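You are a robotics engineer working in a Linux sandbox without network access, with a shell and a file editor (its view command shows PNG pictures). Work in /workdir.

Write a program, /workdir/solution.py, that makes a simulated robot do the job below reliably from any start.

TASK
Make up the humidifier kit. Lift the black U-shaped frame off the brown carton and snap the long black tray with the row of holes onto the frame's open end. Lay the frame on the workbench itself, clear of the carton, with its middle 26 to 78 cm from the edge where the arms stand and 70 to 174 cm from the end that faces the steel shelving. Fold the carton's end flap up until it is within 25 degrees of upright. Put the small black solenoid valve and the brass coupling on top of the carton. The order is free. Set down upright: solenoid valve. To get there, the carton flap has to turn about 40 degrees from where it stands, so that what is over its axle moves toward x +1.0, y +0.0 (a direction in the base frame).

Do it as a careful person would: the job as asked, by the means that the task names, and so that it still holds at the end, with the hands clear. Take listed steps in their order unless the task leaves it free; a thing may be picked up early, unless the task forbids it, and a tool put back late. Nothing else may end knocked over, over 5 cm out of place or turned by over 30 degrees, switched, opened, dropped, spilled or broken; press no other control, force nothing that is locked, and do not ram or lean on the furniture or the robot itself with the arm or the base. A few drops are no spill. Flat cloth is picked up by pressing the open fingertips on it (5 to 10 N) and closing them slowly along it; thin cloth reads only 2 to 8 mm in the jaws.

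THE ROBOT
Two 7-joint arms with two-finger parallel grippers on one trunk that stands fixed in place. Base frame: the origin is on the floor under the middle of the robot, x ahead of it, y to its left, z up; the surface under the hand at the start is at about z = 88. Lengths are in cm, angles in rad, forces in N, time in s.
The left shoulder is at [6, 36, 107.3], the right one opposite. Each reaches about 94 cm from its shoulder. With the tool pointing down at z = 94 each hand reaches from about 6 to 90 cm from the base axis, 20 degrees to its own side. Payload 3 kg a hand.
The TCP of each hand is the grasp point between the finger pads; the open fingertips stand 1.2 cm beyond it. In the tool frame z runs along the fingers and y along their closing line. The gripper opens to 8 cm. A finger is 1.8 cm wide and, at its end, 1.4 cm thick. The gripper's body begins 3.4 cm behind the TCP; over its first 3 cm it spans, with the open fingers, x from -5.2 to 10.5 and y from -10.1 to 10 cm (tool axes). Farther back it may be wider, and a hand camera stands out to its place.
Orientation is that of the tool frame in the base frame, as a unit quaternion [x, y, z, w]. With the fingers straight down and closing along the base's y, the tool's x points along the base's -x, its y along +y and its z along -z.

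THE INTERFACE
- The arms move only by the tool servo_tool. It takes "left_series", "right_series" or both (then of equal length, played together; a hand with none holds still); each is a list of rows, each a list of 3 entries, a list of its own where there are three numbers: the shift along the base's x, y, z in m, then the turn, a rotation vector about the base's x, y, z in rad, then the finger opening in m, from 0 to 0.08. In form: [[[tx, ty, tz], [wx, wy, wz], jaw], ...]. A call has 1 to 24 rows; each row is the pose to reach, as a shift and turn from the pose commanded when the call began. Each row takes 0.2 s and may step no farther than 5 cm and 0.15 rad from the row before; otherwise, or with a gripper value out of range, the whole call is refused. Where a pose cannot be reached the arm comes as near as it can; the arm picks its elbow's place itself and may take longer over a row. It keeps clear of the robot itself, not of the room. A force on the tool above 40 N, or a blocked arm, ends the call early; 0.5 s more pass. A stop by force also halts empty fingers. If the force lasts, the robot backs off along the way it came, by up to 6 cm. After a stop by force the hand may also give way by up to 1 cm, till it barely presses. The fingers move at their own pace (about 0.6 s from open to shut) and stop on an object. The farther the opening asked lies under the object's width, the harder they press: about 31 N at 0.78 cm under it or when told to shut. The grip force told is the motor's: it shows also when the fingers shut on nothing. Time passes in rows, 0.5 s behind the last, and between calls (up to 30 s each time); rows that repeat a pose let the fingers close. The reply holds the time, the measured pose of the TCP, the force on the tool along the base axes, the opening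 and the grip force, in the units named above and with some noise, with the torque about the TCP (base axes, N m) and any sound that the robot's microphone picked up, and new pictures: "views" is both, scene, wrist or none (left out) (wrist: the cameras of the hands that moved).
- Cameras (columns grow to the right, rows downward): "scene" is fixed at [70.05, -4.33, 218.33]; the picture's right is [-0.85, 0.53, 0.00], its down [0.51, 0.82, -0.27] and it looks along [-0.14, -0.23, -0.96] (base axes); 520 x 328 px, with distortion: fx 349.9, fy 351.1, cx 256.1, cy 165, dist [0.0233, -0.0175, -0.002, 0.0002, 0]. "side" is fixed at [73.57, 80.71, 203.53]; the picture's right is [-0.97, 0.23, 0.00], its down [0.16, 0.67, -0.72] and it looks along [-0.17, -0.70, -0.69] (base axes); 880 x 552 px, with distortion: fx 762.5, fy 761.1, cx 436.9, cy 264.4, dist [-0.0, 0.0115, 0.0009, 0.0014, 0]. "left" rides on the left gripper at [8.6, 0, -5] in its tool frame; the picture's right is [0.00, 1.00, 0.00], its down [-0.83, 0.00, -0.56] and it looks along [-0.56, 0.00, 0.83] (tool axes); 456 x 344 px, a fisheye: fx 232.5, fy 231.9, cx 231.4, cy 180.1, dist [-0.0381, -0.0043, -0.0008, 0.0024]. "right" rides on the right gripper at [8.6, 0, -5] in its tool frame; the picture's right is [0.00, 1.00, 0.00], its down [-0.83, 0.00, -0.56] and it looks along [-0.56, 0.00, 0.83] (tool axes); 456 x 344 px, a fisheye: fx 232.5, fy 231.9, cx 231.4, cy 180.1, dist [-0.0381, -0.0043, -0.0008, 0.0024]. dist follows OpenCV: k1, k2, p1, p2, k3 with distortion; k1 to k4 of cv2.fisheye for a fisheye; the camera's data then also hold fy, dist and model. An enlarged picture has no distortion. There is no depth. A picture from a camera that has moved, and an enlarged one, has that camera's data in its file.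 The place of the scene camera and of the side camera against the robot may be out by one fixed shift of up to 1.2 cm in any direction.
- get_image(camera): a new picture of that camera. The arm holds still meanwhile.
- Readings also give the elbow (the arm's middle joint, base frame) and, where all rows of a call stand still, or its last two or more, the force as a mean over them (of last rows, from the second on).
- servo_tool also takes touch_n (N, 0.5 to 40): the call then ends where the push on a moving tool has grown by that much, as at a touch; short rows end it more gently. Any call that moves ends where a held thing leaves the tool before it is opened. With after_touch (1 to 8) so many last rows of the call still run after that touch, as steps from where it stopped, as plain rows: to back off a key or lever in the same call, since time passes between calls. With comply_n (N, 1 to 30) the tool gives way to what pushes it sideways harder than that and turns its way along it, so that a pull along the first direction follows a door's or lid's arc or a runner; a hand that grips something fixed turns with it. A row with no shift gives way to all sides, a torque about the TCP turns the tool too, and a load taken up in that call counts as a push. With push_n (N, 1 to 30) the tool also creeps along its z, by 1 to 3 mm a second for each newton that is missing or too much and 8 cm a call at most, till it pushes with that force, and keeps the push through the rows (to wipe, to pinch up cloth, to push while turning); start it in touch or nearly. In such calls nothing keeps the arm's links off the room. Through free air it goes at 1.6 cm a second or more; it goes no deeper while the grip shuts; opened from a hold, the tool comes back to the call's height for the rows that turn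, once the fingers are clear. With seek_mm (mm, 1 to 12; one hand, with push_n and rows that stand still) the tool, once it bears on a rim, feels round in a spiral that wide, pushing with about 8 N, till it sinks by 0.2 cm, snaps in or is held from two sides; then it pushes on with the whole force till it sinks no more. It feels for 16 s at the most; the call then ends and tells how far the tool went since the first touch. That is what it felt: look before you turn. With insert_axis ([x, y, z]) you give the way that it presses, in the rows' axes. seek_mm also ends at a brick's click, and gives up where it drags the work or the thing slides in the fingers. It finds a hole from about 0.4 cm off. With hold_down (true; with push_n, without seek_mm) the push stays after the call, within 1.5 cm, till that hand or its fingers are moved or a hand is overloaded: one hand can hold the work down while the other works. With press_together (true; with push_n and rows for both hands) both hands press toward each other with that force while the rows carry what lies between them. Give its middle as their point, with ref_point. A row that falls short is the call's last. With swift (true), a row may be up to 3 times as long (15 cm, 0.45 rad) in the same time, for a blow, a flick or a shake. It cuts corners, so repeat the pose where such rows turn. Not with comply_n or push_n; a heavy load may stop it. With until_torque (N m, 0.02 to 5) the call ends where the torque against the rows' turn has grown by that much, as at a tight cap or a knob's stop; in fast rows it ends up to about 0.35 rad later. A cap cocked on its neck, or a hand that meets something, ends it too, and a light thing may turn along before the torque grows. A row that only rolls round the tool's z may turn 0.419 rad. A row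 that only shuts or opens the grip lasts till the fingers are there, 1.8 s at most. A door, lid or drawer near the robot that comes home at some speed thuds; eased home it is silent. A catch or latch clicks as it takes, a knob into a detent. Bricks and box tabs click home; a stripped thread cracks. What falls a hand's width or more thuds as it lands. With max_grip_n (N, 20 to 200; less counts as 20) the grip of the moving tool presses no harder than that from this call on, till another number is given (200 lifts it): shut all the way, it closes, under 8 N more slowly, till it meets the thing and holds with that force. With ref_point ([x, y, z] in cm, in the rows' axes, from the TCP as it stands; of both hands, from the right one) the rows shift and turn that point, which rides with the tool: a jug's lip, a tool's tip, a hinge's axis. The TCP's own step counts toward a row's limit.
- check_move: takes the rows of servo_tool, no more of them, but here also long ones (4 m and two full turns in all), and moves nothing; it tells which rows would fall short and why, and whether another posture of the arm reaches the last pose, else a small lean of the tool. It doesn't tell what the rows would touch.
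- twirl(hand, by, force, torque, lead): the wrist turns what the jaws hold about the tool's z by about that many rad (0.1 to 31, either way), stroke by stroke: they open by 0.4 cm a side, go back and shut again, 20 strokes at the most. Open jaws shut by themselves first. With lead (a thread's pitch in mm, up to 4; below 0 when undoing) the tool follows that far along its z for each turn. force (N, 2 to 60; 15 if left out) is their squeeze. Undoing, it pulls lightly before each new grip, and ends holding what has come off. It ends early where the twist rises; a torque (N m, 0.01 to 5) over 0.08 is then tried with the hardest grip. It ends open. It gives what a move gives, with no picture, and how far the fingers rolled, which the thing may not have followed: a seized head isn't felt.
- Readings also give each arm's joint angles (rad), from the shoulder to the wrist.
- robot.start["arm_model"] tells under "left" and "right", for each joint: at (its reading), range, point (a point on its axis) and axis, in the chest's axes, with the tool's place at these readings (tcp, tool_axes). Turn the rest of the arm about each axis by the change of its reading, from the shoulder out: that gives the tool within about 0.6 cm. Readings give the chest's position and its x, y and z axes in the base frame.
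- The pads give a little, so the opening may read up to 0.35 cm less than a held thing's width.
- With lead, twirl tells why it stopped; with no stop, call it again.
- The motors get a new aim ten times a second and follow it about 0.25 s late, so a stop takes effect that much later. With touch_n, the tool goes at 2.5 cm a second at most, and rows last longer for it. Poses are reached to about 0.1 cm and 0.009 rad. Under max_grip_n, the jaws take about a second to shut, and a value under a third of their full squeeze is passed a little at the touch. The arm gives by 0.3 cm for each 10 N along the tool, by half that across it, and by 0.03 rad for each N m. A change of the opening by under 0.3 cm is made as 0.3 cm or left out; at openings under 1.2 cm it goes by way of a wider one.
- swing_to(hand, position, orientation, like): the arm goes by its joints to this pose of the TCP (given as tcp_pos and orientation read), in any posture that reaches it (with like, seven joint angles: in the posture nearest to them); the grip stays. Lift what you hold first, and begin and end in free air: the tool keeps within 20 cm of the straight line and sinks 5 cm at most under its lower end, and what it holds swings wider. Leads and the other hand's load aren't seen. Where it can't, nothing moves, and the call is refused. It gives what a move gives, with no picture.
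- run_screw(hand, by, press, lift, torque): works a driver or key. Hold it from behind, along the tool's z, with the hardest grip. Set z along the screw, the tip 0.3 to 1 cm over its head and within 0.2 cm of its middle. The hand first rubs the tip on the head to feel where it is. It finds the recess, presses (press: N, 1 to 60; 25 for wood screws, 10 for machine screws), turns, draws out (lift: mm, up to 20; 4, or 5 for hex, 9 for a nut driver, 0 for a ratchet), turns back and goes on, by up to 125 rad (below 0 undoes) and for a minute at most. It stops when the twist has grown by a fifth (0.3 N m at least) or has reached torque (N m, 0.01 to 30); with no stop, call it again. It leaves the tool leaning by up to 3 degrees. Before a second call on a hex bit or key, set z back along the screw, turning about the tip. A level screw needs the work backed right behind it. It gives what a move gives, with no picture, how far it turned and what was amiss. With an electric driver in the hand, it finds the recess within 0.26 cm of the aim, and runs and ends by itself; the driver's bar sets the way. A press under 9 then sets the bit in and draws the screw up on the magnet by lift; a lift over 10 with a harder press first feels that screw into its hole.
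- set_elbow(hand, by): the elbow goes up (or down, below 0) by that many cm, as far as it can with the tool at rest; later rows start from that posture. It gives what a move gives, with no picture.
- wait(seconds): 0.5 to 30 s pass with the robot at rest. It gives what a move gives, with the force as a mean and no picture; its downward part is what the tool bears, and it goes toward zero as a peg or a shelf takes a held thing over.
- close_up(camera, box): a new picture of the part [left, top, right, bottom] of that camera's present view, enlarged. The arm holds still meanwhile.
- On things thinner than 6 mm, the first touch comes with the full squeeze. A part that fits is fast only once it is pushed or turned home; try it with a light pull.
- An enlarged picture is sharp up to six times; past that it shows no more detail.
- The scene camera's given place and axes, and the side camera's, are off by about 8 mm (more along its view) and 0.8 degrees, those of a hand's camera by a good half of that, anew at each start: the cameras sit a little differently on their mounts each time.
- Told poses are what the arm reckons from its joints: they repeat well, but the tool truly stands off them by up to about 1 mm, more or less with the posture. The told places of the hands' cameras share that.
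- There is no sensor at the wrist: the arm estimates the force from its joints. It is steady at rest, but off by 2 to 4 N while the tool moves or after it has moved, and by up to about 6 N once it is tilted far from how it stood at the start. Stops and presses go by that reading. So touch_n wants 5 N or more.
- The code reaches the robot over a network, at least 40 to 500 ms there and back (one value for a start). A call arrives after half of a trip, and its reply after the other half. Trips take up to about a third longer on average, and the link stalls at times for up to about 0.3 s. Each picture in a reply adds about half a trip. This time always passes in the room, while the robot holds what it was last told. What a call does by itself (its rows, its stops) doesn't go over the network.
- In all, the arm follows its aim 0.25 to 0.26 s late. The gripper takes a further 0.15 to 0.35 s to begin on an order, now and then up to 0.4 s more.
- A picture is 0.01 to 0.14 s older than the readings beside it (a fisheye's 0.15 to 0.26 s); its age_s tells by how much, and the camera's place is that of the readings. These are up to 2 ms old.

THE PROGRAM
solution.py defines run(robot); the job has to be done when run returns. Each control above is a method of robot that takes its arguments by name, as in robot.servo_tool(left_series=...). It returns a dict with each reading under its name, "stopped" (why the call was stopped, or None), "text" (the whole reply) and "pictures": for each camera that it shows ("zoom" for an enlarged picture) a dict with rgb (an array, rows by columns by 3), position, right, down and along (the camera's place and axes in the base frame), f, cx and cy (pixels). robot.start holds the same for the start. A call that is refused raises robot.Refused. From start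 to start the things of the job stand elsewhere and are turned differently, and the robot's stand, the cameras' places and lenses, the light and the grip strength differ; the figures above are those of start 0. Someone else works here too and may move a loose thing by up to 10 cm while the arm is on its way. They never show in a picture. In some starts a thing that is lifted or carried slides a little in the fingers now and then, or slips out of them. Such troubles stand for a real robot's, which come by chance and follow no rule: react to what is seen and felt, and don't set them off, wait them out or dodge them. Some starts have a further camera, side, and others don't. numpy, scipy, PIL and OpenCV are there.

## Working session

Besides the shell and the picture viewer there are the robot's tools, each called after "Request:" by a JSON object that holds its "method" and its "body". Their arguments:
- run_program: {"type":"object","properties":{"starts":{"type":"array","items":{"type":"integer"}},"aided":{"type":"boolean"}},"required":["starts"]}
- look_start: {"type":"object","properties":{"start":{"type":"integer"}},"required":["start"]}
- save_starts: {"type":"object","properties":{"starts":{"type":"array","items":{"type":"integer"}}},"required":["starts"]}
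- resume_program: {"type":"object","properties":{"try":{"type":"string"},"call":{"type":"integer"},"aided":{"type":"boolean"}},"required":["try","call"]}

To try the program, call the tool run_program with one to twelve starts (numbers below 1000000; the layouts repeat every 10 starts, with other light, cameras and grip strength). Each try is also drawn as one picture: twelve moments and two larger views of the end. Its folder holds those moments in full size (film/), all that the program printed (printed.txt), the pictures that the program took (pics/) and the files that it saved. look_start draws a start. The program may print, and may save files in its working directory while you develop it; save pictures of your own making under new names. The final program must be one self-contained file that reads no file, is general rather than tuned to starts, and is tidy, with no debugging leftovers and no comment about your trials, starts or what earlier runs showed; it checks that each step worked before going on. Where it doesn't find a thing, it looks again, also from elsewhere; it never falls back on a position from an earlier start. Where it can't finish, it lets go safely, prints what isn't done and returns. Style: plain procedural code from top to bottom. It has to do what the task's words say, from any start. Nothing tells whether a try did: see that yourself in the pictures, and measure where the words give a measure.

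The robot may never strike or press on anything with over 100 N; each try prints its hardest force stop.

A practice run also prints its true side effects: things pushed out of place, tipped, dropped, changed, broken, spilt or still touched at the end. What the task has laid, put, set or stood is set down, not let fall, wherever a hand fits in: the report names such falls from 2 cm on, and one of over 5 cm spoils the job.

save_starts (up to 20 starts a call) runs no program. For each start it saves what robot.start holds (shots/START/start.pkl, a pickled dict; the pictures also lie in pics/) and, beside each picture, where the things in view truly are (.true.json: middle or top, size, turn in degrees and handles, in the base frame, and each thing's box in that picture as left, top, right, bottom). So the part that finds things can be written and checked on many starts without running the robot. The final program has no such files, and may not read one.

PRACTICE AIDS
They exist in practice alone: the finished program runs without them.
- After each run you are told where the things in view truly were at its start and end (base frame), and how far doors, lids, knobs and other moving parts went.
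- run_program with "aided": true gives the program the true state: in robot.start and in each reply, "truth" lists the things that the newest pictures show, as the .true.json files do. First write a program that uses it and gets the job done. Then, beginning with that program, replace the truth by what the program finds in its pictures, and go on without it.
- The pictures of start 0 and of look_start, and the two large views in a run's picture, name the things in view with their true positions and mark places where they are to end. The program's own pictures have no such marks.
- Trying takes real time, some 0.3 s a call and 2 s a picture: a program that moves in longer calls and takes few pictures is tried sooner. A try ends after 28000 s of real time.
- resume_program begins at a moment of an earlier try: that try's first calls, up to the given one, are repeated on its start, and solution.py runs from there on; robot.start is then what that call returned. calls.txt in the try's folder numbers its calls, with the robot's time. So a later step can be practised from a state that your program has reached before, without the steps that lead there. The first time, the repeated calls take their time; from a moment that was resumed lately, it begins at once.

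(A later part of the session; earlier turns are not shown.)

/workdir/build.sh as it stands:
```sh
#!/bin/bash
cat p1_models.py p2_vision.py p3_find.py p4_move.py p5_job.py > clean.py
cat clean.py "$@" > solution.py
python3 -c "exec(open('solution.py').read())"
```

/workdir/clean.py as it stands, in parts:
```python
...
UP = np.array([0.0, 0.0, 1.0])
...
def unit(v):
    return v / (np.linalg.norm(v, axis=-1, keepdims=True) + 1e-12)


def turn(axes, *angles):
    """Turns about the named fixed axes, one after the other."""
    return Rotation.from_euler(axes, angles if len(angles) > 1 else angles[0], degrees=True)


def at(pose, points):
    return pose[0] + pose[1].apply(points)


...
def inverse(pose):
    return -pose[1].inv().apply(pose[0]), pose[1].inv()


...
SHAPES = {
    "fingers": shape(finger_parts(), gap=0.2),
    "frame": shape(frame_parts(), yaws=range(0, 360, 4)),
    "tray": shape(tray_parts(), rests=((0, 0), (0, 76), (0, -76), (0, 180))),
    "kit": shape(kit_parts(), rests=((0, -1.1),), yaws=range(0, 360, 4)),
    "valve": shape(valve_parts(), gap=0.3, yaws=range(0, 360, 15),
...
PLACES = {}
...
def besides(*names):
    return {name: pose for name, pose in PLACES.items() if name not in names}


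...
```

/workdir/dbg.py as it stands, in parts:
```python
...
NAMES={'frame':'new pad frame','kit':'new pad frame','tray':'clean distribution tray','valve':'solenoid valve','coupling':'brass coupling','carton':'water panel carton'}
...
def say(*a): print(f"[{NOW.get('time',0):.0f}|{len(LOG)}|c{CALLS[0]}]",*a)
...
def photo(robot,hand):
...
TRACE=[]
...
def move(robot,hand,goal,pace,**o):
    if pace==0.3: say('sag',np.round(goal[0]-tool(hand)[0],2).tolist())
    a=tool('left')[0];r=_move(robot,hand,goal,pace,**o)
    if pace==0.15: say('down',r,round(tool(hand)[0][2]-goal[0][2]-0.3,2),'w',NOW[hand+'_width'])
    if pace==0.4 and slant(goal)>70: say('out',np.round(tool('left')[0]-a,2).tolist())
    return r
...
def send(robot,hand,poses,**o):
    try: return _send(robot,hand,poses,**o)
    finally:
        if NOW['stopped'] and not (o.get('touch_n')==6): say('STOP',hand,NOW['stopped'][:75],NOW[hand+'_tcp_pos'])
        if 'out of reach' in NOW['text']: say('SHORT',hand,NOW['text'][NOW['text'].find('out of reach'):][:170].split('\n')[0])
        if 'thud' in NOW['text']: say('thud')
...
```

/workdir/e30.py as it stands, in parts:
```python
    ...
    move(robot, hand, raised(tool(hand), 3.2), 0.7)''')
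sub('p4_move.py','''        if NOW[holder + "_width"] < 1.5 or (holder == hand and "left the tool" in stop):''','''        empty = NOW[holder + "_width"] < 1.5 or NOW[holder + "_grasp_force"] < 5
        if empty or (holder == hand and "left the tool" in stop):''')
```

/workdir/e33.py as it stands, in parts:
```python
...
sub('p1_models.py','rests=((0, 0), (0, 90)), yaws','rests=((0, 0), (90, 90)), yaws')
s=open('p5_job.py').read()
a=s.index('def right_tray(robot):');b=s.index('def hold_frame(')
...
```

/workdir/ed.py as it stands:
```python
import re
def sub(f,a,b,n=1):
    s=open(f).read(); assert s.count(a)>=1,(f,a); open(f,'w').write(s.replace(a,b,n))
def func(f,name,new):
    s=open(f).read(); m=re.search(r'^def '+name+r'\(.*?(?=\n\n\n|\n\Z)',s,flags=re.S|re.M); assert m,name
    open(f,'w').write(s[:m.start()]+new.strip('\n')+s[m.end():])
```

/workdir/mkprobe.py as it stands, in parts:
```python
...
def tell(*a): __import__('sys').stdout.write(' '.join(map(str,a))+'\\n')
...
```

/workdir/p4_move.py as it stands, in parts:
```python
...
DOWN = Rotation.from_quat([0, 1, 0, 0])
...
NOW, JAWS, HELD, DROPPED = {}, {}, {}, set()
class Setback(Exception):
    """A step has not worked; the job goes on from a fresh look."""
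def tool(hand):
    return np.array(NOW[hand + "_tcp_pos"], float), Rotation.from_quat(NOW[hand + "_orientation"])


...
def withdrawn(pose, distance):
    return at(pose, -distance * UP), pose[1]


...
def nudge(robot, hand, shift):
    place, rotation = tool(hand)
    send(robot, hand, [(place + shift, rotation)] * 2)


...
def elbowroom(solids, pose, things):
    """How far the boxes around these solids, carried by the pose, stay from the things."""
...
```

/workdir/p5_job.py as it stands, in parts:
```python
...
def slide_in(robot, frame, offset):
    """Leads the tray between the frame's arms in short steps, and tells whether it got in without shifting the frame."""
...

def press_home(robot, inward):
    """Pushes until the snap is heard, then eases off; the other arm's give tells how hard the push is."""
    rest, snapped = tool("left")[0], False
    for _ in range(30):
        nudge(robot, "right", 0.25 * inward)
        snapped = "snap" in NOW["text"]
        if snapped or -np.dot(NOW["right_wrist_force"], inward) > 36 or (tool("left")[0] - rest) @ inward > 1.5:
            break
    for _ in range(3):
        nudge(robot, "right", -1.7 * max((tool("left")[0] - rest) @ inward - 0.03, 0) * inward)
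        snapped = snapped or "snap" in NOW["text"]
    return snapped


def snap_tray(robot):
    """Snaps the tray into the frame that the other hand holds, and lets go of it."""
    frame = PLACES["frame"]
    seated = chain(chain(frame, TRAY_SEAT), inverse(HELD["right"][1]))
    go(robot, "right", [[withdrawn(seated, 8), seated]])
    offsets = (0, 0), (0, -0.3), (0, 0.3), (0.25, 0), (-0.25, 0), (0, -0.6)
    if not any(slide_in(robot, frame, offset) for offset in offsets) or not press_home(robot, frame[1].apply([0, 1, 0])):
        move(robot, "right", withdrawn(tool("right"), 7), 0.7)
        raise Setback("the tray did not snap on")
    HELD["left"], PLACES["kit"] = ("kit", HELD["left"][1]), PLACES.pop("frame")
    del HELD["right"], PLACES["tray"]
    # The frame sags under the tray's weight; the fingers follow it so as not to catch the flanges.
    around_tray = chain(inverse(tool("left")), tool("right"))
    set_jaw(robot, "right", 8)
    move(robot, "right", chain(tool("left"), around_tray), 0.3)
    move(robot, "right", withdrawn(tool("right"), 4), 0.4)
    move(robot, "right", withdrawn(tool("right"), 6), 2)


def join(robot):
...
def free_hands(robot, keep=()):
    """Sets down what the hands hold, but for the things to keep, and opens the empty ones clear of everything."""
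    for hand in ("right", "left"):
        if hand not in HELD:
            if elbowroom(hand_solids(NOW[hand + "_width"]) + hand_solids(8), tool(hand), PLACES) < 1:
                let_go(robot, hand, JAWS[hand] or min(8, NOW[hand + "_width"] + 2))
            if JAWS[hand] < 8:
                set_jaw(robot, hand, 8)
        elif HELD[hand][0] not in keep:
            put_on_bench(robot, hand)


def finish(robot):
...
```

```bash
cd /workdir && cut -d']' -f2- runs/051_start64/log.txt | head -40
```

```text
 0 0 R [-0.04, -0.02, 0.0] L [0.0, 0.01, 0.01] [0.0, -0.0, -0.11] [0, 0, 0, 0, 0, 0, 0] [0.19, 0.15, 0.07] [0.3, 1.0, -1.9]
 0 -0.1 R [-0.04, -0.02, 0.0] L [0.0, 0.01, 0.01] [0.0, -0.0, -0.11] [0, 0, 0, 0, 0, 0, 0] [0.2, 0.18, 0.08] [0.6, 0.9, -2.0]
 0 -0.2 R [-0.23, -0.05, -0.02] L [-0.07, 0.02, 0.03] [0.11, 0.11, -0.23] [0, 0, 0, -1, 0, 4, -1] [0.14, 0.14, -0.5] [-1.5, 0.8, -2.3]
 0 -0.3 R [-0.28, 0.0, 0.03] L [-0.06, 0.02, 0.03] [0.0, 0.11, -0.23] [0, 0, -1, -1, 2, 4, -5] [0.02, 0.18, -0.53] [-1.2, 0.8, -1.9]
 0 0.1 R [0.06, 0.07, -0.03] L [-0.04, 0.03, 0.02] [-0.0, 0.11, 0.34] [0, 0, 0, -1, 2, 4, 6] [0.1, 0.14, -0.2] [-0.2, 1.3, -2.2]
 0 0.2 R [0.2, 0.02, -0.04] L [-0.04, 0.05, -0.01] [-0.23, -0.11, 0.46] [0, -1, -1, 4, 3, -3, 7] [0.1, 0.18, -0.02] [0.5, 1.0, -2.1]
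 0 0.3 R [0.31, -0.05, 0.04] L [-0.04, 0.04, 0.02] [-0.23, -0.11, 0.46] [0, -1, 0, 2, 3, -3, 7] [0.14, 0.15, 0.05] [0.8, 0.8, -2.0]
 0 0.4 R [0.35, 0.05, 0.0] L [-0.03, 0.05, 0.04] [0.34, -0.11, 0.0] [0, 0, 0, 0, -5, 2, 6] [0.16, 0.23, 0.02] [0.9, 1.2, -2.0]
 0 0.5 R [0.53, -0.06, -0.03] L [-0.03, 0.05, 0.04] [0.34, -0.11, 0.23] [0, 0, 0, 0, -5, 0, 7] [0.12, 0.23, 0.16] [1.3, 1.0, -1.8]
 0 0.6 R [0.57, 0.03, 0.06] L [-0.03, 0.05, 0.05] [0.23, -0.11, 0.23] [0, 0, 0, 0, -4, 0, 7] [0.12, 0.2, 0.16] [1.1, 1.2, -1.9]
 0 0.7 R [0.68, -0.02, -0.06] L [-0.03, 0.04, 0.04] [0.34, -0.11, 0.34] [0, 0, 2, -1, -5, 2, 11] [0.18, 0.19, 0.2] [1.6, 0.9, -1.7]
 0 0.25 R [0.37, 0.0, 0.05] L [-0.03, 0.05, 0.04] [0.23, -0.0, 0.0] [0, 0, 0, 0, -4, 2, 4] [0.04, 0.28, 0.06] [0.8, 1.1, -1.4]
 2 0.1 R [0.21, -0.01, 0.1] L [-0.03, 0.04, 0.05] [0.23, -0.0, 0.0] [0, 0, 0, 0, -4, 2, 4] [-0.01, 0.25, -0.04] [0.9, 1.1, -1.7]
 2 0.2 R [0.22, 0.05, 0.17] L [-0.03, 0.05, 0.06] [0.0, 0.0, 0.0] [0, 0, 0, -1, 2, 2, 0] [-0.15, 0.28, 0.0] [1.0, 1.6, -1.5]
 2 0.3 R [0.31, 0.0, 0.3] L [-0.03, 0.05, 0.06] [-0.11, 0.11, 0.11] [0, 0, -1, -1, 2, 2, 0] [-0.17, 0.29, 0.04] [0.8, 1.4, -1.4]
 2 0.4 R [0.19, -0.04, 0.37] L [-0.03, 0.04, 0.06] [-0.11, 0.0, -0.11] [0, -1, 0, 0, 2, 0, -1] [-0.19, 0.25, -0.05] [0.7, 1.4, -1.2]
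 2 0 R [0.22, 0.03, 0.03] L [-0.03, 0.04, 0.04] [0.34, -0.11, 0.0] [0, 0, 0, 0, -5, 2, 6] [0.16, 0.26, 0.07] [0.4, 0.6, -1.6]
 2 -0.1 R [0.32, -0.01, -0.09] L [-0.03, 0.04, 0.04] [0.34, -0.11, 0.0] [0, 0, 0, 0, -5, 2, 6] [0.18, 0.26, 0.07] [0.5, 0.5, -1.7]
 2 -0.2 R [0.25, 0.05, -0.18] L [-0.03, 0.04, 0.04] [0.34, -0.11, 0.0] [0, 0, 0, 0, -5, 2, 6] [0.16, 0.25, 0.01] [0.4, 0.5, -1.4]
 2 -0.3 R [0.18, -0.09, -0.33] L [-0.03, 0.05, 0.04] [0.34, -0.11, 0.0] [0, 0, 0, 0, -5, 2, 6] [0.18, 0.19, 0.01] [0.2, 0.4, -1.3]
 2 -0.4 R [0.28, 0.0, -0.37] L [-0.04, 0.05, 0.04] [0.34, -0.11, 0.0] [0, 0, 0, 0, -5, 2, 6] [0.09, 0.3, 0.11] [1.1, 0.4, -1.6]
 2 -0.5 R [0.29, 0.03, -0.49] L [-0.03, 0.04, 0.03] [0.46, -0.0, 0.0] [0, 0, 2, -1, -7, 4, 7] [0.24, 0.32, 0.03] [0.9, 0.2, -1.9]
 2 -0.6 R [0.21, 0.08, -0.59] L [-0.02, 0.03, 0.03] [0.23, 0.11, 0.0] [0, 2, 0, -3, -2, 4, 2] [0.36, 0.45, 0.03] [1.8, 0.2, -1.9]
 2 0 R [0.27, -0.11, -0.03] L [-0.02, 0.03, 0.05] [-0.23, 0.0, -0.0] [0, 0, -1, 0, 3, 0, -1] [0.15, 0.32, -0.06] [1.6, 0.2, -2.4]
 real 72
```

```bash
cd /workdir && cp p5_job.py p5_v41.py && python3 - <<'E'
from ed import *
sub('p5_job.py','''def press_home(robot, inward):''','''def centre_tray(robot, axis, free_torque):
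    """Feels for the frame on either side of the tray, by the torque on the other hand, and goes to the middle."""
    about, touches = unit(np.cross(tool("right")[0] - tool("left")[0], axis)), []
    for way in (1, -1, 1):
        for _ in range(12):
            if way * np.subtract(NOW["left_torque"], free_torque) @ about > 0.11:
                break
            nudge(robot, "right", 0.12 * way * axis)
        else:
            raise Setback("the tray does not meet the frame's arms")
        touches.append(tool("right")[0] @ axis)
    nudge(robot, "right", (touches[1] - touches[2]) / 2 * axis)


def press_home(robot, inward):''')
func('p5_job.py','press_home','''def press_home(robot, inward):
    """Pushes until the snap is heard, then eases off; the other arm's give tells how hard the push is.

    A tray that jumps ahead without a snap has gone in crooked, and is not pushed any further.
    """
    rest, snapped = tool("left")[0], False
    for _ in range(30):
        before = tool("right")[0] - tool("left")[0]
        nudge(robot, "right", 0.25 * inward)
        snapped, jumped = "snap" in NOW["text"], (tool("right")[0] - tool("left")[0] - before) @ inward > 0.55
        if snapped or jumped or -np.dot(NOW["right_wrist_force"], inward) > 35 or (tool("left")[0] - rest) @ inward > 1.5:
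            break
    for _ in range(3):
        nudge(robot, "right", -1.7 * max((tool("left")[0] - rest) @ inward - 0.03, 0) * inward)
        snapped = snapped or "snap" in NOW["text"]
    return snapped
''')
sub('p5_job.py','''    offsets = (0, 0), (0, -0.3), (0, 0.3), (0.25, 0), (-0.25, 0), (0, -0.6)
    if not any(slide_in(robot, frame, offset) for offset in offsets) or not press_home(robot, frame[1].apply([0, 1, 0])):
        move(robot, "right", withdrawn(tool("right"), 7), 0.7)
        raise Setback("the tray did not snap on")
''','''    send(robot, "right", [tool("right")] * 6)
    free_torque, (across, inward, upward) = NOW["left_torque"], frame[1].apply(np.eye(3))
    if not any(slide_in(robot, frame, offset) for offset in ((0, 0), (0.25, 0), (0, -0.3), (-0.25, 0), (0, 0.3), (0, -0.6))):
        raise Setback("the tray does not go in between the frame's arms")
    for axis in (upward, across):
        centre_tray(robot, axis, free_torque)
    if not press_home(robot, inward):
        raise Setback("the tray did not snap on")
''')
sub('p5_job.py','''        elif HELD[hand][0] not in keep:
''','''        elif HELD[hand][0] not in keep:
            if HELD[hand][0] == "tray" and elbowroom([SHAPES["tray"]["corners"]], PLACES["tray"], besides("tray")) < 1:
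                move(robot, hand, withdrawn(tool(hand), 7), 0.5)
''')
sub('p4_move.py','''    send(robot, hand, [(place + shift, rotation)] * 2)''','''    send(robot, hand, [(place + shift, rotation)] * 3)''')
E
cat >> dbg.py <<'E'
_centre_tray=centre_tray
def centre_tray(robot,axis,free):
    TRACE.clear();p=tool('right')[0];CT[:]=[axis,free,p]
    try:_centre_tray(robot,axis,free)
    finally: say('centre',np.round((tool('right')[0]-p)@axis,2),' '.join(TRACE));CT.clear()
CT=[]
_nudge2=nudge
def nudge(robot,hand,shift):
    _nudge2(robot,hand,shift)
    if CT: TRACE[-1]=f"{(tool('right')[0]-CT[2])@CT[0]:.2f}/{100*np.subtract(NOW['left_torque'],CT[1])@unit(np.cross(tool('right')[0]-tool('left')[0],CT[0])):.0f}"
E
cat > e20.py <<'E'
def probe(robot):
    JAWS.update(left=0,right=0)
    HELD['right']='tray',inverse((np.array([0,0,.4]),DOWN*turn('z',0)))
    send(robot,'right',[tool('right')]*2)
    move(robot,'right',withdrawn(tool('right'),6),.5)
    p,r=tool('right');send(robot,'right',[(p+D,r)]*6);free=NOW['left_torque']
    move(robot,'right',withdrawn(tool('right'),-6),.4)
    for axis in (UP,np.array([1.,0,0])): centre_tray(robot,axis,free)
    tell(D,press_home(robot,tool('right')[1].apply(UP)))
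E
cp e20.py e20v.py; echo "D=(0,0,0)" >> e20v.py; python3 mkprobe.py 041_start64 27 e20v.py
```

```text
(no output)
```

Request:
{"method": "resume_program", "body": {"try": "041_start64", "call": 160}}

```text
start 64: the program ran to its end; ended at 337 s after 52 calls; force stops 0; side effects: water tray tipped; pad frame is still touched; water tray is still touched; picture: runs/052_start64/film.png
truly, at the start (base frame, cm): new pad frame middle [53.0, -4.8, 95.8], turned 180.0 degrees; grey workbench top [82.0, -35.0, 88.0], turned -90.0 degrees; carton flap middle [31.1, -2.0, 89.7], turned to 45.0 degrees (shut 0.0, open 170.0); brass coupling middle [32.8, -55.9, 89.4], turned 145.0 degrees; water panel carton middle [50.1, -2.0, 90.5], turned 0.0 degrees; solenoid valve middle [79.4, -55.5, 90.9], turned -49.0 degrees; clean distribution tray middle [55.0, -35.0, 90.5], turned 0.0 degrees; tuck tongue middle [30.1, -2.0, 91.9], turned to -0.0 degrees (shut 0.0, open 95.0)
truly, at the end (base frame, cm): new pad frame middle [53.5, -0.9, 105.5], turned 180.0 degrees; grey workbench top [82.0, -35.0, 88.0], turned -90.0 degrees; brass coupling middle [32.8, -55.9, 89.4], turned 145.0 degrees; water panel carton middle [50.4, -2.0, 90.5], turned 0.0 degrees; solenoid valve middle [79.4, -55.5, 90.9], turned -49.0 degrees; clean distribution tray middle [53.6, -17.7, 105.4], turned -3.0 degrees; tuck tongue middle [32.3, -2.0, 92.7], turned to 0.3 degrees (shut 0.0, open 95.0); ink pad middle [65.4, 48.5, 88.6], turned -90.0 degrees; ink pad lid middle [72.8, 48.5, 88.2], turned to 180.0 degrees (shut 0.0, open 180.0)
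truly, parts that move: carton flap turns from 0 (shut) to 170 (open) degrees: 45 at the start, 45 to 45 on the way, 45 at the end; tuck tongue turns from 0 (shut) to 95 (open) degrees: -0 at the start, -0 to 0.3 on the way, 0.3 at the end; ink pad lid turns from 0 (shut) to 180 (open) degrees: 180 at the start, 180 to 180 on the way, 180 at the end
(0, 0, 0) False
```

```bash
cd /workdir && cut -d']' -f2- runs/052_start64/log.txt | head -40
```

```text
 out [0.0, 0.0, 0.0]
 centre -0.43 0.10/5 0.22/3 0.37/15 0.23/11 0.12/12 0.00/9 -0.13/9 -0.23/9 -0.34/-5 -0.47/1 -0.57/-6 -0.67/-16 -0.59/-14 -0.49/-12 -0.40/-2 -0.30/21 -0.43/16
 centre 0.83 0.07/-28 0.21/-19 0.35/-14 0.46/-14 0.62/-12 0.70/-14 0.83/11 0.89/40 0.80/30 0.75/22 0.66/-12 0.70/-6 0.84/9 0.92/16 0.83/12
 press 2/35.46 3/35.34 6/35.34 6/35.34 8/35.36 15/35.33 16/35.33 3/34.68 3/34.39 2/34.39 2/34.39
 real 149
```

```bash
cd /workdir && python3 - <<'E'
from ed import *
import re
s=open('p5_job.py').read()
s=re.sub(r'def centre_tray.*?\n\n\n(?=def )','',s,flags=re.S,count=1);open('p5_job.py','w').write(s)
sub('p5_job.py','''    send(robot, "right", [tool("right")] * 6)
    free_torque, (across, inward, upward) = NOW["left_torque"], frame[1].apply(np.eye(3))
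''','')
sub('p5_job.py','''    for axis in (upward, across):
        centre_tray(robot, axis, free_torque)
    if not press_home(robot, inward):''','''    if not press_home(robot, frame[1].apply([0, 1, 0])):''')
sub('p4_move.py','''    send(robot, hand, [(place + shift, rotation)] * 3)''','''    send(robot, hand, [(place + shift, rotation)] * 2)''')
s=open('dbg.py').read();open('dbg.py','w').write(s[:s.index('_centre_tray=centre_tray')])
E
cat > e21.py <<'E'
class Done(BaseException): pass
def fold_flap(robot): return True
def press_home(robot,inward):
    photo(robot,'right');photo(robot,'left') if NAMES['frame'] not in TRUTH else 0
    t=dict(TRUTH);photo(robot,'right');t.update(TRUTH)
    f,tr=t[NAMES['frame']],t[NAMES['tray']]
    say('CAL',dict(frame=f['centre'],fy=f['yaw'],tray=tr['centre'],est=PLACES['frame'][0].round(2).tolist(),end=at(PLACES['frame'],(0,-17.5,0)).round(2).tolist(),wall=at(PLACES['frame'],(0,17.2,0)).round(2).tolist(),
        L=NOW['left_tcp_pos'],R=NOW['right_tcp_pos'],trayest=PLACES['tray'][0].round(2).tolist()))
    p,r=tool('right')
    for ax,ti,sg in ((0,2,1),(2,0,-1)):
        send(robot,'right',[(p,r)]*4);T0=NOW['left_torque'][ti];ends=[]
        for way in (1,-1):
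            out=[]
            for k in range(1,9):
                send(robot,'right',[(p+way*.1*k*np.eye(3)[ax],r)]*4);T=sg*(NOW['left_torque'][ti]-T0);d=(tool('right')[0]-p)[ax]
                out.append(f'{d:.2f}/{100*T:.0f}')
                if way*T>.2: break
            ends.append(d);say('SW',ax,way,' '.join(out))
        if ax==0: p=p+(np.mean(ends),0,0)
    raise Done
_r3=_run
def _run(robot):
    try:_r3(robot)
    except Done: pass
E
./build.sh dbg.py e21.py
```

```text
(no output)
```

Request:
{"method": "run_program", "body": {"starts": [51,61,64,60,62,63,66,67,68,69], "aided": true}}

```text
start 51: the program ran to its end; ended at 231 s after 146 calls; force stops 0; side effects: water tray tipped; pad frame is still touched; water tray is still touched; picture: runs/053_start51/film.png
truly, at the start (base frame, cm): new pad frame middle [48.0, -4.8, 95.8], turned 180.0 degrees; grey workbench top [77.0, -35.0, 88.0], turned -90.0 degrees; carton flap middle [26.1, -2.0, 89.7], turned to 45.0 degrees (shut 0.0, open 170.0); brass coupling middle [68.6, -58.8, 89.4], turned -162.0 degrees; water panel carton middle [45.1, -2.0, 90.5], turned 0.0 degrees; solenoid valve middle [74.4, -32.6, 90.9], turned -81.0 degrees; clean distribution tray middle [50.0, -35.0, 90.5], turned 0.0 degrees
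truly, at the end (base frame, cm): new pad frame middle [48.2, -0.9, 105.5], turned 180.0 degrees; grey workbench top [77.0, -35.0, 88.0], turned -90.0 degrees; carton flap middle [26.1, -2.0, 89.7], turned to 45.0 degrees (shut 0.0, open 170.0); brass coupling middle [68.6, -58.8, 89.4], turned -162.0 degrees; water panel carton middle [45.1, -2.0, 90.5], turned 0.0 degrees; solenoid valve middle [74.4, -32.6, 90.9], turned -81.0 degrees; clean distribution tray middle [48.1, -19.8, 105.2], turned 0.0 degrees; tuck tongue middle [25.1, -2.0, 91.9], turned to -0.0 degrees (shut 0.0, open 95.0); ink pad middle [60.4, 48.5, 88.6], turned -90.0 degrees; ink pad lid middle [67.8, 48.5, 88.2], turned to 180.0 degrees (shut 0.0, open 180.0)
truly, parts that move: carton flap turns from 0 (shut) to 170 (open) degrees: 45 at the start, 45 to 45 on the way, 45 at the end; ink pad lid turns from 0 (shut) to 180 (open) degrees: 180 at the start, 180 to 180 on the way, 180 at the end; tuck tongue turns from 0 (shut) to 95 (open) degrees: -0 at the start, -0 to -0 on the way, -0 at the end; parcel scale tare button slides from 0 (shut) to 2 (open) mm: -0 at the start, -0 to -0 on the way, -0 at the end; spray bottle trigger turns from 0 (shut) to 20 (open) degrees: -0 at the start, -0 to -0 on the way, -0 at the end; power switch turns from 0 (shut) to 70 (open) degrees: 0 at the start, 0 to 0 on the way, 0 at the end; humidity dial turns from 0 (shut) to 270 (open) degrees: 0 at the start, 0 to 0 on the way, 0 at the end

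start 61: the program ran to its end; ended at 242 s after 144 calls; force stops 0; side effects: water tray tipped; pad frame is still touched; water tray is still touched; picture: runs/053_start61/film.png
truly, at the start (base frame, cm): new pad frame middle [48.0, -4.8, 95.8], turned 180.0 degrees; grey workbench top [77.0, -35.0, 88.0], turned -90.0 degrees; carton flap middle [26.1, -2.0, 89.7], turned to 45.0 degrees (shut 0.0, open 170.0); brass coupling middle [68.6, -58.8, 89.4], turned -162.0 degrees; water panel carton middle [45.1, -2.0, 90.5], turned 0.0 degrees; solenoid valve middle [74.4, -32.6, 90.9], turned -81.0 degrees; clean distribution tray middle [50.0, -35.0, 90.5], turned 0.0 degrees; tuck tongue middle [25.1, -2.0, 91.9], turned to -0.0 degrees (shut 0.0, open 95.0)
truly, at the end (base frame, cm): new pad frame middle [48.0, -1.0, 105.1], turned -180.0 degrees; grey workbench top [77.0, -35.0, 88.0], turned -90.0 degrees; carton flap middle [26.1, -2.0, 89.7], turned to 45.0 degrees (shut 0.0, open 170.0); brass coupling middle [68.6, -58.8, 89.4], turned -162.0 degrees; water panel carton middle [45.1, -2.0, 90.5], turned 0.0 degrees; solenoid valve middle [74.4, -32.6, 90.9], turned -81.0 degrees; clean distribution tray middle [48.2, -20.3, 104.8], turned 0.0 degrees; tuck tongue middle [25.1, -2.0, 91.9], turned to -0.0 degrees (shut 0.0, open 95.0); ink pad middle [60.4, 48.5, 88.6], turned -90.0 degrees; ink pad lid middle [67.8, 48.5, 88.2], turned to 180.0 degrees (shut 0.0, open 180.0)
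truly, parts that move: carton flap turns from 0 (shut) to 170 (open) degrees: 45 at the start, 45 to 45 on the way, 45 at the end; tuck tongue turns from 0 (shut) to 95 (open) degrees: -0 at the start, -0 to -0 on the way, -0 at the end; ink pad lid turns from 0 (shut) to 180 (open) degrees: 180 at the start, 180 to 180 on the way, 180 at the end; parcel scale tare button slides from 0 (shut) to 2 (open) mm: -0 at the start, -0 to -0 on the way, -0 at the end; spray bottle trigger turns from 0 (shut) to 20 (open) degrees: -0 at the start, -0 to -0 on the way, -0 at the end; power switch turns from 0 (shut) to 70 (open) degrees: 0 at the start, 0 to 0 on the way, 0 at the end; humidity dial turns from 0 (shut) to 270 (open) degrees: 0 at the start, 0 to 0 on the way, 0 at the end

start 64: the program ran to its end; ended at 231 s after 140 calls; force stops 0; side effects: water tray tipped; pad frame is still touched; water tray is still touched; picture: runs/053_start64/film.png
truly, at the start (base frame, cm): new pad frame middle [53.0, -4.8, 95.8], turned 180.0 degrees; grey workbench top [82.0, -35.0, 88.0], turned -90.0 degrees; carton flap middle [31.1, -2.0, 89.7], turned to 45.0 degrees (shut 0.0, open 170.0); brass coupling middle [32.8, -55.9, 89.4], turned 145.0 degrees; water panel carton middle [50.1, -2.0, 90.5], turned 0.0 degrees; solenoid valve middle [79.4, -55.5, 90.9], turned -49.0 degrees; clean distribution tray middle [55.0, -35.0, 90.5], turned 0.0 degrees; tuck tongue middle [30.1, -2.0, 91.9], turned to -0.0 degrees (shut 0.0, open 95.0)
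truly, at the end (base frame, cm): new pad frame middle [53.0, -1.1, 105.5], turned 180.0 degrees; grey workbench top [82.0, -35.0, 88.0], turned -90.0 degrees; carton flap middle [31.1, -2.0, 89.7], turned to 45.0 degrees (shut 0.0, open 170.0); brass coupling middle [32.8, -55.9, 89.4], turned 145.0 degrees; water panel carton middle [50.1, -2.0, 90.5], turned 0.0 degrees; solenoid valve middle [79.4, -55.5, 90.9], turned -49.0 degrees; clean distribution tray middle [52.8, -20.3, 105.5], turned 0.0 degrees; tuck tongue middle [30.1, -2.0, 91.9], turned to -0.0 degrees (shut 0.0, open 95.0); ink pad middle [65.4, 48.5, 88.6], turned -90.0 degrees; ink pad lid middle [72.8, 48.5, 88.2], turned to 180.0 degrees (shut 0.0, open 180.0)
truly, parts that move: carton flap turns from 0 (shut) to 170 (open) degrees: 45 at the start, 45 to 45 on the way, 45 at the end; tuck tongue turns from 0 (shut) to 95 (open) degrees: -0 at the start, -0 to -0 on the way, -0 at the end; ink pad lid turns from 0 (shut) to 180 (open) degrees: 180 at the start, 180 to 180 on the way, 180 at the end; parcel scale tare button slides from 0 (shut) to 2 (open) mm: -0 at the start, -0 to -0 on the way, -0 at the end; spray bottle trigger turns from 0 (shut) to 20 (open) degrees: -0 at the start, -0 to -0 on the way, -0 at the end; power switch turns from 0 (shut) to 70 (open) degrees: 0 at the start, 0 to 0 on the way, 0 at the end; humidity dial turns from 0 (shut) to 270 (open) degrees: 0 at the start, 0 to 0 on the way, 0 at the end

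start 60: the program ran to its end; ended at 218 s after 145 calls; force stops 0; side effects: water tray tipped; pad frame is still touched; water tray is still touched; picture: runs/053_start60/film.png
truly, at the start (base frame, cm): new pad frame middle [53.0, -4.8, 95.8], turned 180.0 degrees; grey workbench top [82.0, -35.0, 88.0], turned -90.0 degrees; carton flap middle [31.1, -2.0, 89.7], turned to 45.0 degrees (shut 0.0, open 170.0); brass coupling middle [67.0, -82.8, 89.4], turned 117.0 degrees; water panel carton middle [50.1, -2.0, 90.5], turned 0.0 degrees; solenoid valve middle [78.6, -31.0, 90.9], turned 80.0 degrees; clean distribution tray middle [55.0, -35.0, 90.5], turned 0.0 degrees; tuck tongue middle [30.1, -2.0, 91.9], turned to -0.0 degrees (shut 0.0, open 95.0)
truly, at the end (base frame, cm): new pad frame middle [53.2, -0.9, 104.7], turned 179.0 degrees; grey workbench top [82.0, -35.0, 88.0], turned -90.0 degrees; carton flap middle [31.1, -2.0, 89.7], turned to 45.0 degrees (shut 0.0, open 170.0); brass coupling middle [67.0, -82.8, 89.4], turned 117.0 degrees; water panel carton middle [50.1, -2.0, 90.5], turned 0.0 degrees; solenoid valve middle [78.6, -31.0, 90.9], turned 80.0 degrees; clean distribution tray middle [53.1, -20.2, 104.0], turned 0.0 degrees; tuck tongue middle [30.1, -2.0, 91.9], turned to -0.0 degrees (shut 0.0, open 95.0); ink pad middle [65.4, 48.5, 88.6], turned -90.0 degrees; ink pad lid middle [72.8, 48.5, 88.2], turned to 180.0 degrees (shut 0.0, open 180.0)
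truly, parts that move: carton flap turns from 0 (shut) to 170 (open) degrees: 45 at the start, 45 to 45 on the way, 45 at the end; tuck tongue turns from 0 (shut) to 95 (open) degrees: -0 at the start, -0 to -0 on the way, -0 at the end; ink pad lid turns from 0 (shut) to 180 (open) degrees: 180 at the start, 180 to 180 on the way, 180 at the end; parcel scale tare button slides from 0 (shut) to 2 (open) mm: -0 at the start, -0 to -0 on the way, -0 at the end; spray bottle trigger turns from 0 (shut) to 20 (open) degrees: -0 at the start, -0 to -0 on the way, -0 at the end; power switch turns from 0 (shut) to 70 (open) degrees: 0 at the start, 0 to 0 on the way, 0 at the end; humidity dial turns from 0 (shut) to 270 (open) degrees: 0 at the start, 0 to 0 on the way, 0 at the end

start 62: the program ran to its end; ended at 224 s after 140 calls; force stops 0; side effects: water tray tipped; pad frame is still touched; water tray is still touched; picture: runs/053_start62/film.png
truly, at the start (base frame, cm): new pad frame middle [48.0, -4.8, 95.8], turned 180.0 degrees; grey workbench top [77.0, -35.0, 88.0], turned -90.0 degrees; carton flap middle [26.1, -2.0, 89.7], turned to 45.0 degrees (shut 0.0, open 170.0); brass coupling middle [36.0, -64.9, 89.4], turned -34.0 degrees; water panel carton middle [45.1, -2.0, 90.5], turned 0.0 degrees; solenoid valve middle [54.9, -47.7, 90.9], turned -19.0 degrees; clean distribution tray middle [50.0, -35.0, 90.5], turned 0.0 degrees; new water panel middle [45.3, -2.0, 90.3], turned 90.0 degrees; tuck tongue middle [25.1, -2.0, 91.9], turned to -0.0 degrees (shut 0.0, open 95.0)
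truly, at the end (base frame, cm): new pad frame middle [48.4, -0.8, 105.5], turned 180.0 degrees; grey workbench top [77.0, -35.0, 88.0], turned -90.0 degrees; carton flap middle [26.1, -2.0, 89.7], turned to 45.0 degrees (shut 0.0, open 170.0); brass coupling middle [36.0, -64.9, 89.4], turned -34.0 degrees; water panel carton middle [45.1, -2.0, 90.5], turned 0.0 degrees; solenoid valve middle [54.9, -47.7, 90.9], turned -19.0 degrees; clean distribution tray middle [48.3, -20.0, 105.3], turned -1.0 degrees; new water panel middle [45.3, -2.0, 90.3], turned 90.0 degrees; tuck tongue middle [25.1, -2.0, 91.9], turned to -0.0 degrees (shut 0.0, open 95.0); ink pad middle [60.4, 48.5, 88.6], turned -90.0 degrees; ink pad lid middle [67.8, 48.5, 88.2], turned to 180.0 degrees (shut 0.0, open 180.0)
truly, parts that move: carton flap turns from 0 (shut) to 170 (open) degrees: 45 at the start, 45 to 45 on the way, 45 at the end; tuck tongue turns from 0 (shut) to 95 (open) degrees: -0 at the start, -0 to -0 on the way, -0 at the end; ink pad lid turns from 0 (shut) to 180 (open) degrees: 180 at the start, 180 to 180 on the way, 180 at the end; spray bottle trigger turns from 0 (shut) to 20 (open) degrees: -0 at the start, -0 to -0 on the way, -0 at the end; power switch turns from 0 (shut) to 70 (open) degrees: 0 at the start, 0 to 0 on the way, 0 at the end

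start 63: the program ran to its end; ended at 219 s after 145 calls; force stops 0; side effects: water tray tipped; pad frame is still touched; water tray is still touched; picture: runs/053_start63/film.png
truly, at the start (base frame, cm): new pad frame middle [48.0, -4.8, 95.8], turned 180.0 degrees; grey workbench top [77.0, -35.0, 88.0], turned -90.0 degrees; carton flap middle [26.1, -2.0, 89.7], turned to 45.0 degrees (shut 0.0, open 170.0); brass coupling middle [67.1, -66.9, 89.4], turned -112.0 degrees; water panel carton middle [45.1, -2.0, 90.5], turned 0.0 degrees; solenoid valve middle [73.9, -29.3, 90.9], turned 8.0 degrees; clean distribution tray middle [50.0, -35.0, 90.5], turned 0.0 degrees; tuck tongue middle [25.1, -2.0, 91.9], turned to -0.0 degrees (shut 0.0, open 95.0)
truly, at the end (base frame, cm): new pad frame middle [48.4, -1.0, 105.2], turned 179.0 degrees; grey workbench top [77.0, -35.0, 88.0], turned -90.0 degrees; carton flap middle [26.1, -2.0, 89.7], turned to 45.0 degrees (shut 0.0, open 170.0); brass coupling middle [67.1, -66.9, 89.4], turned -112.0 degrees; water panel carton middle [45.1, -2.0, 90.5], turned 0.0 degrees; solenoid valve middle [73.9, -29.3, 90.9], turned 8.0 degrees; clean distribution tray middle [48.3, -20.4, 104.8], turned -1.0 degrees; tuck tongue middle [25.1, -2.0, 91.9], turned to -0.0 degrees (shut 0.0, open 95.0); ink pad middle [60.4, 48.5, 88.6], turned -90.0 degrees; ink pad lid middle [67.8, 48.5, 88.2], turned to 180.0 degrees (shut 0.0, open 180.0)
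truly, parts that move: carton flap turns from 0 (shut) to 170 (open) degrees: 45 at the start, 45 to 45 on the way, 45 at the end; tuck tongue turns from 0 (shut) to 95 (open) degrees: -0 at the start, -0 to -0 on the way, -0 at the end; ink pad lid turns from 0 (shut) to 180 (open) degrees: 180 at the start, 180 to 180 on the way, 180 at the end; parcel scale tare button slides from 0 (shut) to 2 (open) mm: -0 at the start, -0 to -0 on the way, -0 at the end; spray bottle trigger turns from 0 (shut) to 20 (open) degrees: -0 at the start, -0 to -0 on the way, -0 at the end; power switch turns from 0 (shut) to 70 (open) degrees: 0 at the start, 0 to 0 on the way, 0 at the end; humidity dial turns from 0 (shut) to 270 (open) degrees: 0 at the start, 0 to 0 on the way, 0 at the end

start 66: the program ran to its end; ended at 250 s after 143 calls; force stops 0; side effects: water tray tipped; pad frame is still touched; water tray is still touched; picture: runs/053_start66/film.png
truly, at the start (base frame, cm): new pad frame middle [48.0, -4.8, 95.8], turned 180.0 degrees; grey workbench top [77.0, -35.0, 88.0], turned -90.0 degrees; carton flap middle [26.1, -2.0, 89.7], turned to 45.0 degrees (shut 0.0, open 170.0); brass coupling middle [33.1, -82.4, 89.4], turned -106.0 degrees; water panel carton middle [45.1, -2.0, 90.5], turned 0.0 degrees; solenoid valve middle [73.1, -40.7, 90.9], turned 121.0 degrees; clean distribution tray middle [50.0, -35.0, 90.5], turned 0.0 degrees; tuck tongue middle [25.1, -2.0, 91.9], turned to -0.0 degrees (shut 0.0, open 95.0)
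truly, at the end (base frame, cm): new pad frame middle [48.5, -0.9, 105.4], turned -180.0 degrees; grey workbench top [77.0, -35.0, 88.0], turned -90.0 degrees; carton flap middle [26.1, -2.0, 89.7], turned to 45.0 degrees (shut 0.0, open 170.0); brass coupling middle [33.1, -82.4, 89.4], turned -106.0 degrees; water panel carton middle [45.1, -2.0, 90.5], turned 0.0 degrees; solenoid valve middle [73.1, -40.7, 90.9], turned 121.0 degrees; clean distribution tray middle [48.3, -20.3, 105.1], turned 0.0 degrees; tuck tongue middle [25.1, -2.0, 91.9], turned to -0.0 degrees (shut 0.0, open 95.0); ink pad middle [60.4, 48.5, 88.6], turned -90.0 degrees; ink pad lid middle [67.8, 48.5, 88.2], turned to 180.0 degrees (shut 0.0, open 180.0)
truly, parts that move: carton flap turns from 0 (shut) to 170 (open) degrees: 45 at the start, 45 to 45 on the way, 45 at the end; tuck tongue turns from 0 (shut) to 95 (open) degrees: -0 at the start, -0 to -0 on the way, -0 at the end; ink pad lid turns from 0 (shut) to 180 (open) degrees: 180 at the start, 180 to 180 on the way, 180 at the end; spray bottle trigger turns from 0 (shut) to 20 (open) degrees: -0 at the start, -0 to -0 on the way, -0 at the end; power switch turns from 0 (shut) to 70 (open) degrees: 0 at the start, 0 to 0 on the way, 0 at the end; humidity dial turns from 0 (shut) to 270 (open) degrees: 0 at the start, 0 to 0 on the way, 0 at the end

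start 67: the program ran to its end; ended at 233 s after 143 calls; force stops 0; side effects: water tray tipped; pad frame is still touched; water tray is still touched; picture: runs/053_start67/film.png
truly, at the start (base frame, cm): new pad frame middle [48.0, 0.2, 95.8], turned 180.0 degrees; grey workbench top [77.0, -30.0, 88.0], turned -90.0 degrees; carton flap middle [26.1, 3.0, 89.7], turned to 45.0 degrees (shut 0.0, open 170.0); brass coupling middle [38.7, -70.0, 89.4], turned 134.0 degrees; water panel carton middle [45.1, 3.0, 90.5], turned 0.0 degrees; solenoid valve middle [52.9, -51.2, 90.9], turned -148.0 degrees; clean distribution tray middle [50.0, -30.0, 90.5], turned 0.0 degrees; tuck tongue middle [25.1, 3.0, 91.9], turned to -0.0 degrees (shut 0.0, open 95.0)
truly, at the end (base frame, cm): new pad frame middle [48.2, 4.1, 105.5], turned 180.0 degrees; grey workbench top [77.0, -30.0, 88.0], turned -90.0 degrees; carton flap middle [26.1, 3.0, 89.7], turned to 45.0 degrees (shut 0.0, open 170.0); brass coupling middle [38.7, -70.0, 89.4], turned 134.0 degrees; water panel carton middle [45.1, 3.0, 90.5], turned 0.0 degrees; solenoid valve middle [52.9, -51.2, 90.9], turned -148.0 degrees; clean distribution tray middle [48.1, -15.1, 105.1], turned 0.0 degrees; tuck tongue middle [25.1, 3.0, 91.9], turned to -0.0 degrees (shut 0.0, open 95.0); ink pad middle [60.4, 53.5, 88.6], turned -90.0 degrees; ink pad lid middle [67.8, 53.5, 88.2], turned to 180.0 degrees (shut 0.0, open 180.0)
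truly, parts that move: carton flap turns from 0 (shut) to 170 (open) degrees: 45 at the start, 45 to 45 on the way, 45 at the end; tuck tongue turns from 0 (shut) to 95 (open) degrees: -0 at the start, -0 to -0 on the way, -0 at the end; ink pad lid turns from 0 (shut) to 180 (open) degrees: 180 at the start, 180 to 180 on the way, 180 at the end; parcel scale tare button slides from 0 (shut) to 2 (open) mm: -0 at the start, -0 to -0 on the way, -0 at the end; spray bottle trigger turns from 0 (shut) to 20 (open) degrees: -0 at the start, -0 to -0 on the way, -0 at the end; power switch turns from 0 (shut) to 70 (open) degrees: 0 at the start, 0 to 0 on the way, 0 at the end; humidity dial turns from 0 (shut) to 270 (open) degrees: 0 at the start, 0 to 0 on the way, 0 at the end; blower switch turns from 0 (shut) to 70 (open) degrees: 0 at the start, 0 to 0 on the way, 0 at the end

start 68: the program ran to its end; ended at 227 s after 145 calls; force stops 0; side effects: water tray tipped; pad frame is still touched; water tray is still touched; picture: runs/053_start68/film.png
truly, at the start (base frame, cm): new pad frame middle [48.0, -4.8, 95.8], turned 180.0 degrees; grey workbench top [77.0, -35.0, 88.0], turned -90.0 degrees; carton flap middle [26.1, -2.0, 89.7], turned to 45.0 degrees (shut 0.0, open 170.0); brass coupling middle [30.4, -63.9, 89.4], turned 52.0 degrees; water panel carton middle [45.1, -2.0, 90.5], turned 0.0 degrees; solenoid valve middle [60.8, -58.8, 90.9], turned -179.0 degrees; clean distribution tray middle [50.0, -35.0, 90.5], turned 0.0 degrees
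truly, at the end (base frame, cm): new pad frame middle [48.0, -0.9, 105.4], turned 180.0 degrees; grey workbench top [77.0, -35.0, 88.0], turned -90.0 degrees; carton flap middle [26.1, -2.0, 89.7], turned to 44.9 degrees (shut 0.0, open 170.0); brass coupling middle [30.4, -63.9, 89.4], turned 52.0 degrees; water panel carton middle [45.1, -2.0, 90.5], turned 0.0 degrees; solenoid valve middle [60.8, -58.8, 90.9], turned -179.0 degrees; clean distribution tray middle [47.9, -20.1, 104.9], turned 0.0 degrees; tuck tongue middle [25.1, -2.0, 91.9], turned to -0.0 degrees (shut 0.0, open 95.0); ink pad middle [60.4, 48.5, 88.6], turned -90.0 degrees; ink pad lid middle [67.8, 48.5, 88.2], turned to 180.0 degrees (shut 0.0, open 180.0)
truly, parts that move: carton flap turns from 0 (shut) to 170 (open) degrees: 45 at the start, 44.9 to 45 on the way, 44.9 at the end; ink pad lid turns from 0 (shut) to 180 (open) degrees: 180 at the start, 180 to 180 on the way, 180 at the end; tuck tongue turns from 0 (shut) to 95 (open) degrees: -0 at the start, -0 to -0 on the way, -0 at the end; spray bottle trigger turns from 0 (shut) to 20 (open) degrees: -0 at the start, -0 to -0 on the way, -0 at the end; power switch turns from 0 (shut) to 70 (open) degrees: 0 at the start, 0 to 0 on the way, 0 at the end; humidity dial turns from 0 (shut) to 270 (open) degrees: 0 at the start, 0 to 0 on the way, 0 at the end

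start 69: the program ran to its end; ended at 222 s after 143 calls; force stops 0; side effects: water tray tipped; pad frame is still touched; water tray is still touched; picture: runs/053_start69/film.png
truly, at the start (base frame, cm): new pad frame middle [48.0, 0.2, 95.8], turned 180.0 degrees; grey workbench top [77.0, -30.0, 88.0], turned -90.0 degrees; carton flap middle [26.1, 3.0, 89.7], turned to 45.0 degrees (shut 0.0, open 170.0); brass coupling middle [58.0, -64.5, 89.4], turned -171.0 degrees; water panel carton middle [45.1, 3.0, 90.5], turned 0.0 degrees; solenoid valve middle [71.7, -25.5, 90.9], turned 33.0 degrees; clean distribution tray middle [50.0, -30.0, 90.5], turned 0.0 degrees
truly, at the end (base frame, cm): new pad frame middle [48.4, 4.2, 105.5], turned 180.0 degrees; grey workbench top [77.0, -30.0, 88.0], turned -90.0 degrees; carton flap middle [26.1, 3.0, 89.7], turned to 45.0 degrees (shut 0.0, open 170.0); brass coupling middle [58.0, -64.5, 89.4], turned -171.0 degrees; water panel carton middle [45.1, 3.0, 90.5], turned 0.0 degrees; solenoid valve middle [71.7, -25.5, 90.9], turned 33.0 degrees; clean distribution tray middle [48.2, -15.0, 105.2], turned 0.0 degrees; tuck tongue middle [25.1, 3.0, 91.9], turned to -0.0 degrees (shut 0.0, open 95.0); ink pad middle [60.4, 53.5, 88.6], turned -90.0 degrees; ink pad lid middle [67.8, 53.5, 88.2], turned to 180.0 degrees (shut 0.0, open 180.0)
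truly, parts that move: carton flap turns from 0 (shut) to 170 (open) degrees: 45 at the start, 45 to 45 on the way, 45 at the end; ink pad lid turns from 0 (shut) to 180 (open) degrees: 180 at the start, 180 to 180 on the way, 180 at the end; tuck tongue turns from 0 (shut) to 95 (open) degrees: -0 at the start, -0 to -0 on the way, -0 at the end; parcel scale tare button slides from 0 (shut) to 2 (open) mm: -0 at the start, -0 to -0 on the way, -0 at the end; spray bottle trigger turns from 0 (shut) to 20 (open) degrees: -0 at the start, -0 to -0 on the way, -0 at the end; power switch turns from 0 (shut) to 70 (open) degrees: 0 at the start, 0 to 0 on the way, 0 at the end; blower switch turns from 0 (shut) to 70 (open) degrees: 0 at the start, 0 to 0 on the way, 0 at the end
```

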